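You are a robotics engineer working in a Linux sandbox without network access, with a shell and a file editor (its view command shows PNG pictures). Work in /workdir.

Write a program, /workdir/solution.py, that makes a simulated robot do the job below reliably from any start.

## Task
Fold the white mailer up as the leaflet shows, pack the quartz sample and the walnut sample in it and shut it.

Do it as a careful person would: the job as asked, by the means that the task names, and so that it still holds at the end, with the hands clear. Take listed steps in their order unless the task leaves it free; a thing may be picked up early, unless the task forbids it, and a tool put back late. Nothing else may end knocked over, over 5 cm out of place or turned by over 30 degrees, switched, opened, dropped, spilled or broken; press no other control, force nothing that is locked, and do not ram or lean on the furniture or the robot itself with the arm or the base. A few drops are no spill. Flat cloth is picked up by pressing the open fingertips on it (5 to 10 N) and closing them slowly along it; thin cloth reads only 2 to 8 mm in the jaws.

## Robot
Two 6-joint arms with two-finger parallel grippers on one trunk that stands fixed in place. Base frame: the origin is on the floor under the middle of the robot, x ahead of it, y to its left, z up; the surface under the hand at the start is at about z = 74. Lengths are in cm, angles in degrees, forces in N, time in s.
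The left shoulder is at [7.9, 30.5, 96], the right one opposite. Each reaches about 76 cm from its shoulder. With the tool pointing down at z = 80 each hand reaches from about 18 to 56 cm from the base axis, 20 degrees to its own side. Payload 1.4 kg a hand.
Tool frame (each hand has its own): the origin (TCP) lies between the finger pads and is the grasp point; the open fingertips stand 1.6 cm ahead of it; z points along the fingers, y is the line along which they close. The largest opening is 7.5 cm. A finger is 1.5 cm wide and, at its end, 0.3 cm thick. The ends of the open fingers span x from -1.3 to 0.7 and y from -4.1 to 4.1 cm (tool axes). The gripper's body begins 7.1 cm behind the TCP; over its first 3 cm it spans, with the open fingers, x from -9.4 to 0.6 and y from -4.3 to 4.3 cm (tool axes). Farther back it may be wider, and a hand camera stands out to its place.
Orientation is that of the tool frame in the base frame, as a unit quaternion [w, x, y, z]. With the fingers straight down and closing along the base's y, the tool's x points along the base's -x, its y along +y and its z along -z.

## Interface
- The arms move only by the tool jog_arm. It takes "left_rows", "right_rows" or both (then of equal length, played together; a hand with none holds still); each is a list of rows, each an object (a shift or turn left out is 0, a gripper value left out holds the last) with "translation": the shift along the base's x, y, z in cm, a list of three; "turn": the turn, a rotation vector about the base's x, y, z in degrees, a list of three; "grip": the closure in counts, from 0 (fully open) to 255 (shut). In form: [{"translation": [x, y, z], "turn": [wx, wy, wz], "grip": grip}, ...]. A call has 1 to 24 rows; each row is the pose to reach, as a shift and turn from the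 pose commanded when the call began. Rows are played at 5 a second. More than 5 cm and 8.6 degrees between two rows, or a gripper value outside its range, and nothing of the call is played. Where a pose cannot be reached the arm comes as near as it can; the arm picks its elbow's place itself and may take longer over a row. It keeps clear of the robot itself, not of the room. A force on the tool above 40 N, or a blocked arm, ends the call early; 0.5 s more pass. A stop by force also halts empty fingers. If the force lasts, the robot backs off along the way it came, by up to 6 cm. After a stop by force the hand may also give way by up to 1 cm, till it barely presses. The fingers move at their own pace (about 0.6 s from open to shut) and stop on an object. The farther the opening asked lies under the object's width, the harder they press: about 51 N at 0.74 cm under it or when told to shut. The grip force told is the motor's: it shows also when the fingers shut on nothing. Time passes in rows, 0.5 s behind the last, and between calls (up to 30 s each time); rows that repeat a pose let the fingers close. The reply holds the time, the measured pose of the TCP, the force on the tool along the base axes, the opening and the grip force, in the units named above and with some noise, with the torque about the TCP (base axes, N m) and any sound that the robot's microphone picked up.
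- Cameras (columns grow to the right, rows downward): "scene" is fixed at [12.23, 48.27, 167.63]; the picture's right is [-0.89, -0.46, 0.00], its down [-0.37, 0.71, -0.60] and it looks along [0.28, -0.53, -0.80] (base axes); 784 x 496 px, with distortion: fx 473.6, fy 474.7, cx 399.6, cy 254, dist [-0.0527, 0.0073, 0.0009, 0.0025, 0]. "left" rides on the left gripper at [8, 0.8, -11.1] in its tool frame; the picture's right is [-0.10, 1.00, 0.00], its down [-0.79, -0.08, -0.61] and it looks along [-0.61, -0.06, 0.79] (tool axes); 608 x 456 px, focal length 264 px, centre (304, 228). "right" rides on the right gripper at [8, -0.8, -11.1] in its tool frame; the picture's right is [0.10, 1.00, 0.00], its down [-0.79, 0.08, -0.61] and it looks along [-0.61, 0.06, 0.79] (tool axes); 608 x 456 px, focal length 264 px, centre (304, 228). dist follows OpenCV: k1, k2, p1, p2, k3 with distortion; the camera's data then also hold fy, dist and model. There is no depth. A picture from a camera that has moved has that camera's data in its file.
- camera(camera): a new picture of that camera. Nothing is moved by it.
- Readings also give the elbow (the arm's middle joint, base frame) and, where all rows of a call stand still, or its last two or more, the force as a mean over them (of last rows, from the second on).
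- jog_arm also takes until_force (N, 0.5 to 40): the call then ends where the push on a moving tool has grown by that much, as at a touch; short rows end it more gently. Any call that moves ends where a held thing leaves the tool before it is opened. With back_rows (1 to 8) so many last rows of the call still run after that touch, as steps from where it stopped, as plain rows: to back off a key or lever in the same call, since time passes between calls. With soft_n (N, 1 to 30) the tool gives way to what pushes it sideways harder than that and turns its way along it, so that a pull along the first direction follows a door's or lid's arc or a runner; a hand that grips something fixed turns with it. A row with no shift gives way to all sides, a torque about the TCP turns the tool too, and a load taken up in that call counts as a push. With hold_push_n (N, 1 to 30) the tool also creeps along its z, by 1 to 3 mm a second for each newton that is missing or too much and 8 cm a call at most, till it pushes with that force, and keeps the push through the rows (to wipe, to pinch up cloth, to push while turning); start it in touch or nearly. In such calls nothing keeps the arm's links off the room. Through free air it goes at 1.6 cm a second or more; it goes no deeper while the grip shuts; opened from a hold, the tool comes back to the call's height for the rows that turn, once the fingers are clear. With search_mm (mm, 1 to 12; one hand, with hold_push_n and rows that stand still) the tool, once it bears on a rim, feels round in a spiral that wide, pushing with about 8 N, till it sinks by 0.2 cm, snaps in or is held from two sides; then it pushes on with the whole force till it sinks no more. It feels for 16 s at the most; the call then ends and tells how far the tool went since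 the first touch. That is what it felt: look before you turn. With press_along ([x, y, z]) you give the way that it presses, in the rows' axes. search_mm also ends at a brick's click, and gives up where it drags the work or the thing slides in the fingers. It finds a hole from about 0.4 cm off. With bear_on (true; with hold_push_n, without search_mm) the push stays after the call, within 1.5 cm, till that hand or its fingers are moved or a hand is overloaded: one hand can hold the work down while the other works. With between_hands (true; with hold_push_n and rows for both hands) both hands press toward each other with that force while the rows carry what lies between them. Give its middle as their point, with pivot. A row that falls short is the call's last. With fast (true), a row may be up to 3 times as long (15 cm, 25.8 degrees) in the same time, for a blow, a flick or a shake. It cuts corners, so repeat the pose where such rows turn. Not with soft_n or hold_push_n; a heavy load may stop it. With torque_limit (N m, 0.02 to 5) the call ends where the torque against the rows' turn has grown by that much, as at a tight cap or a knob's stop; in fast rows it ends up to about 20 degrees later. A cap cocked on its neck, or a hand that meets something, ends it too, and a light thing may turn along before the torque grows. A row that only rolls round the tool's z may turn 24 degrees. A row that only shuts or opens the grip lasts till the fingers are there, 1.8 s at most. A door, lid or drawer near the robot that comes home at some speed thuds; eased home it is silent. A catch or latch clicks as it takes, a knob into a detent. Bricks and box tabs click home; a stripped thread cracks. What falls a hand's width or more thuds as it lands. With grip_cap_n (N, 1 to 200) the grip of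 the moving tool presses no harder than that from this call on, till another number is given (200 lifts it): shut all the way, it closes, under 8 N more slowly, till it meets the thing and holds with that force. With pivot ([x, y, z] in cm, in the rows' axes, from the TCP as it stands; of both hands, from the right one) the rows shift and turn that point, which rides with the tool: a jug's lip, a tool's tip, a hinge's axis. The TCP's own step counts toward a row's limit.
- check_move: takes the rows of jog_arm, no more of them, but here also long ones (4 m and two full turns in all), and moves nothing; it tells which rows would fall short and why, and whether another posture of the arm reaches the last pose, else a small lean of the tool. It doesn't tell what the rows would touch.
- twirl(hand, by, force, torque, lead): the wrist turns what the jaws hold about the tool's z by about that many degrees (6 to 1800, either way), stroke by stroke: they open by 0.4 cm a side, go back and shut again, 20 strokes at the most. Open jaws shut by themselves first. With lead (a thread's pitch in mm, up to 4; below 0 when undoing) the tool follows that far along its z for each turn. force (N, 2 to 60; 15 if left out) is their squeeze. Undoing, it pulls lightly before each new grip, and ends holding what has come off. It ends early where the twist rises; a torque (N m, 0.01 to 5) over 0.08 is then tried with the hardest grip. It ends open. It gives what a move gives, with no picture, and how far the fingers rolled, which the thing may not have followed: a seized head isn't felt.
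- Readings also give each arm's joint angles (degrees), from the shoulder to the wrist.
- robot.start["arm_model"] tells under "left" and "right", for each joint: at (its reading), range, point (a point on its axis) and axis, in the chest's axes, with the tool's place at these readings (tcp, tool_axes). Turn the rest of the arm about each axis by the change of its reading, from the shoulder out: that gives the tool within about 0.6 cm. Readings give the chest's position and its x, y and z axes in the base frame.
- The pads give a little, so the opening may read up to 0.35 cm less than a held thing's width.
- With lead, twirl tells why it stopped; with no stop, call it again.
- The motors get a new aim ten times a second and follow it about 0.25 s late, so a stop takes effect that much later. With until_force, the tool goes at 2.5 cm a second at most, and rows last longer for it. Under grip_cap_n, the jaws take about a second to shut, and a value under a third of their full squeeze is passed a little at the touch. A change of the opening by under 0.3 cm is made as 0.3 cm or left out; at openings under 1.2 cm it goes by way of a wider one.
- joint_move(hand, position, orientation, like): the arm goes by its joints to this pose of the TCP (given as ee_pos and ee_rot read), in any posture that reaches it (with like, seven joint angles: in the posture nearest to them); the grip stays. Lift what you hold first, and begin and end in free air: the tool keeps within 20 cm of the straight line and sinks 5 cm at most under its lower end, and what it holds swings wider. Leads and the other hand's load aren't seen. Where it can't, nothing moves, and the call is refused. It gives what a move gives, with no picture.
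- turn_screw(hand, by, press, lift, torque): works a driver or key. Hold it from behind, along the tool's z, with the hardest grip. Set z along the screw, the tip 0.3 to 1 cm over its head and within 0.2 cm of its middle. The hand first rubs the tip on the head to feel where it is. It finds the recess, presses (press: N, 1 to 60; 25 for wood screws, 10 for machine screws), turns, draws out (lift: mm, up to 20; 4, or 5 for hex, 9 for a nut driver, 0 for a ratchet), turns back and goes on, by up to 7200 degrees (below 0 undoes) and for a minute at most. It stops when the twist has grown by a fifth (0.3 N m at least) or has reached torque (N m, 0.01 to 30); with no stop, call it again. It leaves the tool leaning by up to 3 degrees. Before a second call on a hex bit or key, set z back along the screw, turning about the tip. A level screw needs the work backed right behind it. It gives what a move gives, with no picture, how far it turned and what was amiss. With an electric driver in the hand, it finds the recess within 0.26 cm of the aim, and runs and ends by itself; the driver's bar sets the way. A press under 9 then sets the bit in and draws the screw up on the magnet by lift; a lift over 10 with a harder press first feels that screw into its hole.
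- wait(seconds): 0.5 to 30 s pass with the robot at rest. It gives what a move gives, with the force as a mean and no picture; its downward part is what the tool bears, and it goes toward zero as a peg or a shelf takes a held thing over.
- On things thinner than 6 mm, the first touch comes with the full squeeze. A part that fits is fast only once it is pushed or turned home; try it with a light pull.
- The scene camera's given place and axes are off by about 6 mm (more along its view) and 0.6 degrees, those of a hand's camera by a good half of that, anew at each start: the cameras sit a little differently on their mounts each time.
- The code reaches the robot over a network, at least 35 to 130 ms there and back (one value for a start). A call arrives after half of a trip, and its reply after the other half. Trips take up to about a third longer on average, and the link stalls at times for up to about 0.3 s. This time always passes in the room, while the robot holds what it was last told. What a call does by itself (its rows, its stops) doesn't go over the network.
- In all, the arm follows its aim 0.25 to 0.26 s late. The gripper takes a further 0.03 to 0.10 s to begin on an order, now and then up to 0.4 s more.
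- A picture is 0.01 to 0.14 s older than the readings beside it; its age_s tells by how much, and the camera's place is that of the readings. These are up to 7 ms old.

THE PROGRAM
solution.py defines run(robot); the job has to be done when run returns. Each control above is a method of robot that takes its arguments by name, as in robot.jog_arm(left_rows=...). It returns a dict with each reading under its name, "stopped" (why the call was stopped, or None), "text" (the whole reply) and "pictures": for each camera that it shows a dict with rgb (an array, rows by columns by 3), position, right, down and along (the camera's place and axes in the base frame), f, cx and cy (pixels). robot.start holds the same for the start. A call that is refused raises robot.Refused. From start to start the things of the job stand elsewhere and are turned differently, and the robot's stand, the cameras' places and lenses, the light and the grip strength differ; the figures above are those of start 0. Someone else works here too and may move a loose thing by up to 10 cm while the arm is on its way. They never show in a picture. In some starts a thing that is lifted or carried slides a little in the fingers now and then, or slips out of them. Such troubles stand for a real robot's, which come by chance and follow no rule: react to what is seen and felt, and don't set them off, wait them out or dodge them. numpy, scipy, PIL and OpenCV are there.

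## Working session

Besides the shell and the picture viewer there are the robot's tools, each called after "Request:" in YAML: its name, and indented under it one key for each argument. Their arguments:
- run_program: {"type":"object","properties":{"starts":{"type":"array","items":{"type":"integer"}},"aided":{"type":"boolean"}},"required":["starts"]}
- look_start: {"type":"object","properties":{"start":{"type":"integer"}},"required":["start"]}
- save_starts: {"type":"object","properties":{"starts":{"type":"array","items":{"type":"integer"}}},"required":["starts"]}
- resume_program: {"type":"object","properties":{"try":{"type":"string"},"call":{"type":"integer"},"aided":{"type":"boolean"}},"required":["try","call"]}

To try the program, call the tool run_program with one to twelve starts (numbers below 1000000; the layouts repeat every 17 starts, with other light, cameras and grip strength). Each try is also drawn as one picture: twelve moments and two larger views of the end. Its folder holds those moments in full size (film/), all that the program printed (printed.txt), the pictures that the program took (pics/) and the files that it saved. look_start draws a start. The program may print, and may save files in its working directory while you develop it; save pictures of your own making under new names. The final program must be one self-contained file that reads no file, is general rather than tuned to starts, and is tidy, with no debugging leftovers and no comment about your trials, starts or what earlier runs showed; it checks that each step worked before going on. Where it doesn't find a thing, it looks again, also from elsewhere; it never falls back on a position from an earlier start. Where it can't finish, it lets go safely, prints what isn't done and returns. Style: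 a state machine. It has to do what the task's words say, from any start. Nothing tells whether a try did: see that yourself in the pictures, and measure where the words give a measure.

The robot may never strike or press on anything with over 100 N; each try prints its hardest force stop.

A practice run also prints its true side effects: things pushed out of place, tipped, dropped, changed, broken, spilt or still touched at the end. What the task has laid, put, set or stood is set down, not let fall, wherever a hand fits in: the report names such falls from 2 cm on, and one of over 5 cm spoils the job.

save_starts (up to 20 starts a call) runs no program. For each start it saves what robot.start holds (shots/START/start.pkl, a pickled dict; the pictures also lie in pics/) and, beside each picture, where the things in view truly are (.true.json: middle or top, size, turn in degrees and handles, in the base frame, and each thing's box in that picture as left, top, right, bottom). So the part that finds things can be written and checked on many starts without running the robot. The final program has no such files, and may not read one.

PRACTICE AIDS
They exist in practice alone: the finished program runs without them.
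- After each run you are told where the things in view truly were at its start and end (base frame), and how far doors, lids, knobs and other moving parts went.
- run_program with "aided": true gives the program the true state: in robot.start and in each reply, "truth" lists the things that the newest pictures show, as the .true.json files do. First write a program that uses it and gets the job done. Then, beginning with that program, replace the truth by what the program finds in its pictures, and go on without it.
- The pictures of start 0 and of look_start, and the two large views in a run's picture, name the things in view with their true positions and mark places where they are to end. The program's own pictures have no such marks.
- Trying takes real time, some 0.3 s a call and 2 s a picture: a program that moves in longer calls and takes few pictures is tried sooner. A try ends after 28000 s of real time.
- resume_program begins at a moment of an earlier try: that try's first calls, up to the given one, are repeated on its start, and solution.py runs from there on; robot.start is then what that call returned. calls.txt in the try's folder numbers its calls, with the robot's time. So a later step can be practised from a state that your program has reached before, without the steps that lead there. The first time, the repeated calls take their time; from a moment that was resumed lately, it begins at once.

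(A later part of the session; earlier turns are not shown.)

```bash
cd /workdir && sed -n 1,75p dev/sim.py | cut -c1-260
```

```text
"""Local stand-in for the robot, for designing motions (dev only)."""
import mujoco, math, numpy as np, cv2
for _f in ('base','kin','shape'): exec(open(f'/workdir/dev/{_f}.py').read())
KP=np.array([300,300,280,13,15,10.]); KV=np.array([25,25,18,1.5,1.5,0.8]); FR=[0.4,0.6,0.6,0.1,0.08,0.04]
def S(v,k=0.01): return ' '.join(f'{x*k:.6g}' for x in np.ravel(v))
def finger_pts(s,a,b):
    prof={0:(1.6,-0.6,0.6,0.3),1:(-2,-4.0,0.65,1.15),2:(-5.6,-8.5,0.7,2.4),3:(-7.1,-9.4,0.7,2.5)}
    P=[]
    for i in (a,b):
        z,x0,x1,t=prof[i]
        for x in (x0,x1): P+=[(x,s*(0 if i<2 else 0.2),z),(x,s*t,z)]
    return np.array(P)
def build(edge,c,yaw,kc,mu):
    A=''; B=''; act=''
    for s in (1,-1):
        for k in range(3): A+=f'<mesh name="f{s}{k}" vertex="{S(finger_pts(s,k,k+1))}"/>'
    for h,bit in (('left',2),('right',4)):
        J=lambda i,ax:f'<joint name="{h}{i}" axis="{ax}" armature="{0.05 if i<3 else 0.004}" frictionloss="{FR[i]}" damping="{KV[i]}"/>'
        G=lambda n,rest,m=0.05:f'<geom name="{h}.{n}" group="{1 if n in ("upper","j1","fore") else 0}" {rest} mass="{m}" contype="{bit}" conaffinity="{9+(6-bit)}" friction="{mu[0]}"/>'
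        fing=''
        for s in (1,-1):
            fing+=f'<body name="{h}f{s}" gravcomp="1"><joint name="{h}f{s}" type="slide" axis="0 {s} 0" range="-0.001 0.0375" armature="0.3" damping="60"/>'+''.join(G(f'f{"+" if s>0 else "-"}{k}',f'type="mesh" mesh="f{s}{k}"',0.02) for k in range(3))+'</body>'
        cy=0.008 if h=='left' else -0.008
        B+=f'''<body pos="{S(BASE[h])}" gravcomp="1">{J(0,"0 0 1")}{G("j1",'type="sphere" size="0.03"')}
<body pos="{L0/100} 0 0" gravcomp="1">{J(1,"0 1 0")}{G("upper",f'type="capsule" size="0.033" fromto="0 0 0 0 0 {L1/100}"',1)}
<body pos="0 0 {L1/100}" gravcomp="1">{J(2,"0 1 0")}{G("fore",f'type="capsule" size="0.032" fromto="-0.05 0 0.02 0 0 {L2/100}"',0.8)}
<body pos="0 0 {L2/100}" gravcomp="1">{J(3,"0 1 0")}{G("link4",'type="capsule" size="0.028" fromto="0 0 0 -0.055 0 0.035"',0.1)}{G("motor",f'type="cylinder" size="0.03" fromto="-0.03 0 {L3/100} -0.083 0 {L3/100}"',0.3)}
<body pos="0 0 {L3/100}" gravcomp="1">{J(4,"-1 0 0")}{G("wrist",'type="capsule" size="0.03" fromto="0 0 -0.005 0 0 0.035"',0.3)}
<body gravcomp="1">{J(5,"0 0 1")}<inertial pos="0 0 0.06" mass="0.2" diaginertia="1e-4 1e-4 1e-4"/><body name="{h}" pos="{S(-WRIST)}" gravcomp="1">
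{G("cyl",'type="cylinder" size="0.031" fromto="-0.0445 0 -0.14 -0.0445 0 -0.10"')}{G("body",'type="box" size="0.05 0.043 0.012" pos="-0.044 0 -0.083"')}
{G("stalk",f'type="capsule" size="0.005" fromto="-0.014 0 -0.126 0.087 {cy} -0.123"',0.01)}{G("cam",f'type="sphere" size="0.016" pos="0.087 {cy} -0.123"',0.02)}{fing}
</body></body></body></body></body></body></body>'''
        for i in range(6): act+=f'<position name="{h}{i}" joint="{h}{i}" kp="{KP[i]}"/>'
        for s in (1,-1): act+=f'<position name="{h}f{s}" joint="{h}f{s}" kp="12000" forcerange="-25 25"/>'
    def panel(n):
        nonlocal A
        par,pt,d,poly=PANELS[n]; V=[(x,y,z) for x,y in poly for z in (-THICK/2,THICK/2)]
        A+=f'<mesh name="{n}" vertex="{S(V)}"/>'
        P=np.array(poly); area=abs(np.cross(P,np.roll(P,1,0)).sum())/2 if False else abs((P[:,0]*np.roll(P[:,1],1)-P[:,1]*np.roll(P[:,0],1)).sum())/2
        if par:
            along=P@np.array([d[1],-d[0]]); near=np.abs((P-pt)@np.array(d))<0.2; ln=np.ptp(along[near])
            j=f'<joint name="{n}" pos="{S([*pt,0])}" axis="{d[1]} {-d[0]} 0" range="{-1.2 if "ear" in n else -0.02} 3.1" stiffness="{kc*ln}" damping="{0.0004*ln}" armature="1e-4" frictionloss="{0.00015*ln}" solreflimit="0.004 1"/>'
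            head=f'<body name="{n}">'
        else:
            j='<joint name="floor" type="free" armature="1e-4"/>'; head=f'<body name="{n}" pos="{S([*c,BENCH+THICK/2])}" euler="0 0 {math.radians(yaw)}">'
        return head+j+f'<geom name="{n}" type="mesh" mesh="{n}" mass="{area*5e-5}" contype="1" conaffinity="15" friction="{mu[2]}"/>'+''.join(panel(k) for k in PANELS if PANELS[k][0]==n)+'</body>'
    box=panel('floor')
    smp=''.join(f'<body name="{n}" pos="0.5 {y} 0.749"><joint name="{n}" type="free"/><geom name="{n}" type="box" size="0.05 0.025 0.009" mass="{m}" contype="1" conaffinity="15" friction="0.5"/></body>' for n,y,m in (('quartz',0.5,0.2),('walnut',-0.5,0.06)))
    eq=''.join(f'<joint joint1="{h}f1" joint2="{h}f-1" solref="0.003 1"/>' for h in ('left','right'))
    return f'''<mujoco><compiler angle="radian"/><option timestep="0.001" integrator="implicitfast" cone="elliptic" impratio="10"/>
<default><geom solref="0.002 1" solimp="0.99 0.999 0.0005"/></default><asset>{A}</asset><worldbody>
<geom name="bench" type="box" size="0.35 0.65 0.02" pos="{edge/100+0.35} 0 0.72" contype="8" conaffinity="0" friction="{mu[1]}"/>
<geom name="platform" group="1" type="box" size="0.1 0.4 0.02" pos="0.057 0 0.835" contype="8" conaffinity="0"/>{B}{box}{smp}</worldbody><equality>{eq}</equality><actuator>{act}</actuator></mujoco>'''
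def q_sim(q):
    a=np.radians(q); a[2]-=math.radians(ELBOW_OFF); a[3]+=math.radians(ELBOW_OFF); return a
class Sim:
    class Refused(Exception): pass
    def __init__(s,edge=23,c=(38,0),yaw=0,kc=0.0255,mu=(1.0,0.65,0.4),angles={},hands=None,frac=0.6):
        s.m=mujoco.MjModel.from_xml_string(build(edge,c,yaw,kc,mu)); s.d=mujoco.MjData(s.m); s.frac=frac
        s.hn=[n for n in PANELS if n!='floor']; s.ha=np.array([s.m.joint(n).qposadr[0] for n in s.hn])
        for n,a in angles.items():
            i=s.m.joint(n).qposadr[0]; s.d.qpos[i]=s.m.qpos_spring[i]=math.radians(a)
        s.cmd=hands or {'left':(np.array([31,33,96.]),DOWN),'right':(np.array([31,-33,96.]),DOWN)}
        s.qa={h:np.array([s.m.joint(f'{h}{i}').qposadr[0] for i in range(6)]) for h in s.cmd}
        s.ca={h:np.array([s.m.actuator(f'{h}{i}').id for i in range(6)]) for h in s.cmd}
        s.open={}
        for h in s.cmd:
            s.d.qpos[s.qa[h]]=s.d.ctrl[s.ca[h]]=q_sim(ik(h,*s.cmd[h])); s.open[h]=7.5
            for k in (1,-1): s.d.joint(f'{h}f{k}').qpos[0]=s.d.actuator(f'{h}f{k}').ctrl[0]=0.0375
        s.touch={}; s.frames=[]; s.run(0.1); s.start=s.reply()
    def pose(s,h): b=s.d.body(h); return b.xpos*100,b.xmat.reshape(3,3).copy()
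    def wrench(s,h):
        jp=np.zeros((3,s.m.nv)); jr=jp.copy(); mujoco.mj_jacBody(s.m,s.d,jp,jr,s.m.body(h).id)
        da=[s.m.joint(f'{h}{i}').dofadr[0] for i in range(6)]
        tau=KP*(s.d.qpos[s.qa[h]]-s.d.ctrl[s.ca[h]])+KV*s.d.qvel[da]
```

Request:
run_program:
  starts: [0,4]
  aided: true

```text
start 0: the program ran to its end; ended at 1268 s after 634 calls; force stops 0; side effects: none; picture: runs/051_start0/film.png
truly, at the start (base frame, cm): white mailer middle [48.6, -21.3, 74.1], turned -39.0 degrees; quartz sample middle [49.8, 19.7, 74.9], turned -124.0 degrees; white mailer inside top [48.8, -21.0, 74.3], turned -39.0 degrees; walnut sample middle [32.3, -52.7, 74.9], turned -122.0 degrees; white mailer front wall middle [43.0, -28.1, 74.1], turned to 0.0 degrees (shut 90.0, open 0.0); white mailer left front ear middle [33.8, -20.5, 74.1], turned to -0.0 degrees (shut 90.0, open 0.0); white mailer left outer wall middle [38.5, -13.1, 74.1], turned to -0.0 degrees (shut 90.0, open 0.0); white mailer right front ear middle [52.4, -35.6, 74.1], turned to -0.0 degrees (shut 90.0, open 0.0); white mailer left wall top middle [35.8, -10.9, 74.1], turned to 0.0 degrees (shut 90.0, open 0.0); white mailer left inner wall middle [33.1, -8.8, 74.1], turned to 0.0 degrees (shut 90.0, open 0.0); white mailer right outer wall middle [58.7, -29.5, 74.1], turned to -0.0 degrees (shut 90.0, open 0.0); white mailer left back ear middle [44.7, -7.0, 74.1], turned to 0.0 degrees (shut 90.0, open 0.0); white mailer back wall middle [54.1, -14.5, 74.1], turned to -0.0 degrees (shut 90.0, open 0.0); white mailer right wall top middle [61.4, -31.7, 74.1], turned to 0.0 degrees (shut 90.0, open 0.0); white mailer right inner wall middle [64.0, -33.9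, 74.1], turned to 0.0 degrees (shut 90.0, open 0.0); white mailer right back ear middle [63.3, -22.2, 74.1], turned to 0.0 degrees (shut 90.0, open 0.0)
truly, at the end (base frame, cm): white mailer middle [36.8, 11.9, 74.1], turned 154.0 degrees; quartz sample middle [37.7, 12.2, 75.2], turned -22.0 degrees; walnut sample middle [36.3, 12.5, 77.0], turned 160.0 degrees; white mailer left back ear middle [44.0, 5.0, 77.1], turned to 89.5 degrees (shut 90.0, open 0.0); white mailer tuck flap middle [38.7, 15.8, 86.7], turned to 81.4 degrees (shut 90.0, open 0.0); white mailer back wall middle [34.3, 6.9, 77.3], turned to 90.5 degrees (shut 90.0, open 0.0); white mailer left wall top middle [45.3, 7.8, 80.4], turned to 92.2 degrees (shut 90.0, open 0.0); white mailer left inner wall middle [45.0, 8.0, 77.3], turned to 87.1 degrees (shut 90.0, open 0.0); white mailer left outer wall middle [45.6, 7.6, 77.3], turned to 89.6 degrees (shut 90.0, open 0.0); white mailer lid middle [36.0, 10.3, 84.4], turned to 43.4 degrees (shut 90.0, open 0.0); white mailer right lid wing middle [29.1, 15.6, 82.8], turned to 95.2 degrees (shut 90.0, open 0.0); white mailer right wall top middle [28.2, 16.1, 80.4], turned to 92.4 degrees (shut 90.0, open 0.0); white mailer front wall middle [39.2, 17.0, 77.3], turned to 90.5 degrees (shut 90.0, open 0.0); white mailer right inner wall middle [28.6, 15.9, 77.3], turned to 87.0 degrees (shut 90.0, open 0.0); white mailer right outer wall middle [27.9, 16.2, 77.3], turned to 89.6 degrees (shut 90.0, open 0.0)
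truly, parts that move: white mailer front wall turns from 90 (shut) to 0 (open) degrees: 0 at the start, 0 to 148.4 on the way, 90.5 at the end; white mailer left front ear turns from 90 (shut) to 0 (open) degrees: -0 at the start, -27.8 to 152.6 on the way, 89.5 at the end; white mailer left outer wall turns from 90 (shut) to 0 (open) degrees: -0 at the start, -0.5 to 90.5 on the way, 89.6 at the end; white mailer right front ear turns from 90 (shut) to 0 (open) degrees: -0 at the start, -11.7 to 144.7 on the way, 89.5 at the end; white mailer left wall top turns from 90 (shut) to 0 (open) degrees: 0 at the start, 0 to 95.5 on the way, 92.2 at the end; white mailer left inner wall turns from 90 (shut) to 0 (open) degrees: 0 at the start, 0 to 108 on the way, 87.1 at the end; white mailer right outer wall turns from 90 (shut) to 0 (open) degrees: -0 at the start, -10.1 to 90.4 on the way, 89.6 at the end; white mailer left back ear turns from 90 (shut) to 0 (open) degrees: 0 at the start, -21.5 to 154.4 on the way, 89.5 at the end

start 4: the program ran to its end; ended at 492 s after 223 calls; force stops 0; side effects: sample mailer front is still touched; picture: runs/051_start4/film.png
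truly, at the start (base frame, cm): white mailer middle [48.4, -5.3, 74.1], turned 31.0 degrees; quartz sample middle [44.7, 41.6, 74.9], turned -149.0 degrees; white mailer inside top [48.2, -4.9, 74.3], turned 31.0 degrees; walnut sample middle [47.5, -38.9, 74.9], turned -168.0 degrees; white mailer left inner wall middle [31.4, -15.6, 74.1], turned to -0.0 degrees (shut 90.0, open 0.0); white mailer left wall top middle [34.3, -13.8, 74.1], turned to -0.0 degrees (shut 90.0, open 0.0); white mailer left outer wall middle [37.3, -12.0, 74.1], turned to -0.0 degrees (shut 90.0, open 0.0); white mailer left back ear middle [33.7, -4.1, 74.1], turned to 0.0 degrees (shut 90.0, open 0.0); white mailer left front ear middle [42.7, -18.9, 74.1], turned to -0.0 degrees (shut 90.0, open 0.0); white mailer left lid wing middle [29.9, 4.0, 74.1], turned to 0.0 degrees (shut 90.0, open 0.0); white mailer back wall middle [43.9, 2.3, 74.1], turned to -0.0 degrees (shut 90.0, open 0.0); white mailer front wall middle [53.0, -12.8, 74.1], turned to 0.0 degrees (shut 90.0, open 0.0); white mailer lid middle [39.4, 9.6, 74.1], turned to -0.0 degrees (shut 90.0, open 0.0); white mailer tuck flap middle [35.1, 16.7, 74.1], turned to -0.0 degrees (shut 90.0, open 0.0); white mailer right back ear middle [54.2, 8.4, 74.1], turned to 0.0 degrees (shut 90.0, open 0.0); white mailer right outer wall middle [59.6, 1.5, 74.1], turned to -0.0 degrees (shut 90.0, open 0.0)
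truly, at the end (base frame, cm): white mailer middle [45.0, 8.4, 74.1], turned -179.0 degrees; white mailer inside top [45.0, 8.0, 74.3], turned -179.0 degrees; walnut sample middle [41.9, -50.0, 74.9], turned 179.0 degrees; white mailer front wall middle [44.9, 16.9, 75.5], turned to 25.1 degrees (shut 90.0, open 0.0); white mailer left front ear middle [56.9, 16.9, 75.4], turned to 0.1 degrees (shut 90.0, open 0.0); white mailer right front ear middle [33.0, 16.7, 75.4], turned to 0.1 degrees (shut 90.0, open 0.0); white mailer left outer wall middle [58.0, 8.6, 74.2], turned to 0.0 degrees (shut 90.0, open 0.0); white mailer lid middle [45.2, -8.4, 77.8], turned to -2.1 degrees (shut 90.0, open 0.0); white mailer right outer wall middle [32.0, 8.3, 74.2], turned to 0.0 degrees (shut 90.0, open 0.0); white mailer left wall top middle [61.5, 8.6, 74.2], turned to 0.4 degrees (shut 90.0, open 0.0); white mailer back wall middle [45.1, -0.2, 75.2], turned to 19.3 degrees (shut 90.0, open 0.0); white mailer tuck flap middle [45.3, -16.3, 80.3], turned to 0.4 degrees (shut 90.0, open 0.0); white mailer right lid wing middle [34.2, -8.6, 77.9], turned to 1.1 degrees (shut 90.0, open 0.0); white mailer left lid wing middle [56.3, -8.3, 77.9], turned to 1.1 degrees (shut 90.0, open 0.0); white mailer right wall top middle [28.6, 8.2, 74.2], turned to 0.1 degrees (shut 90.0, open 0.0); white mailer left inner wall middle [65.0, 8.6, 74.2], turned to 0.3 degrees (shut 90.0, open 0.0)
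truly, parts that move: white mailer left inner wall turns from 90 (shut) to 0 (open) degrees: -0 at the start, -0 to 0.3 on the way, 0.3 at the end; white mailer left wall top turns from 90 (shut) to 0 (open) degrees: -0 at the start, -0 to 0.6 on the way, 0.4 at the end; white mailer left outer wall turns from 90 (shut) to 0 (open) degrees: -0 at the start, -0.5 to 1.7 on the way, 0 at the end; white mailer left back ear turns from 90 (shut) to 0 (open) degrees: 0 at the start, 0 to 0.1 on the way, 0.1 at the end; white mailer left front ear turns from 90 (shut) to 0 (open) degrees: -0 at the start, -0 to 0.1 on the way, 0.1 at the end; white mailer left lid wing turns from 90 (shut) to 0 (open) degrees: 0 at the start, 0 to 1.2 on the way, 1.1 at the end; white mailer back wall turns from 90 (shut) to 0 (open) degrees: -0 at the start, -0.9 to 74.5 on the way, 19.3 at the end; white mailer front wall turns from 90 (shut) to 0 (open) degrees: 0 at the start, 0 to 58.3 on the way, 25.1 at the end
```

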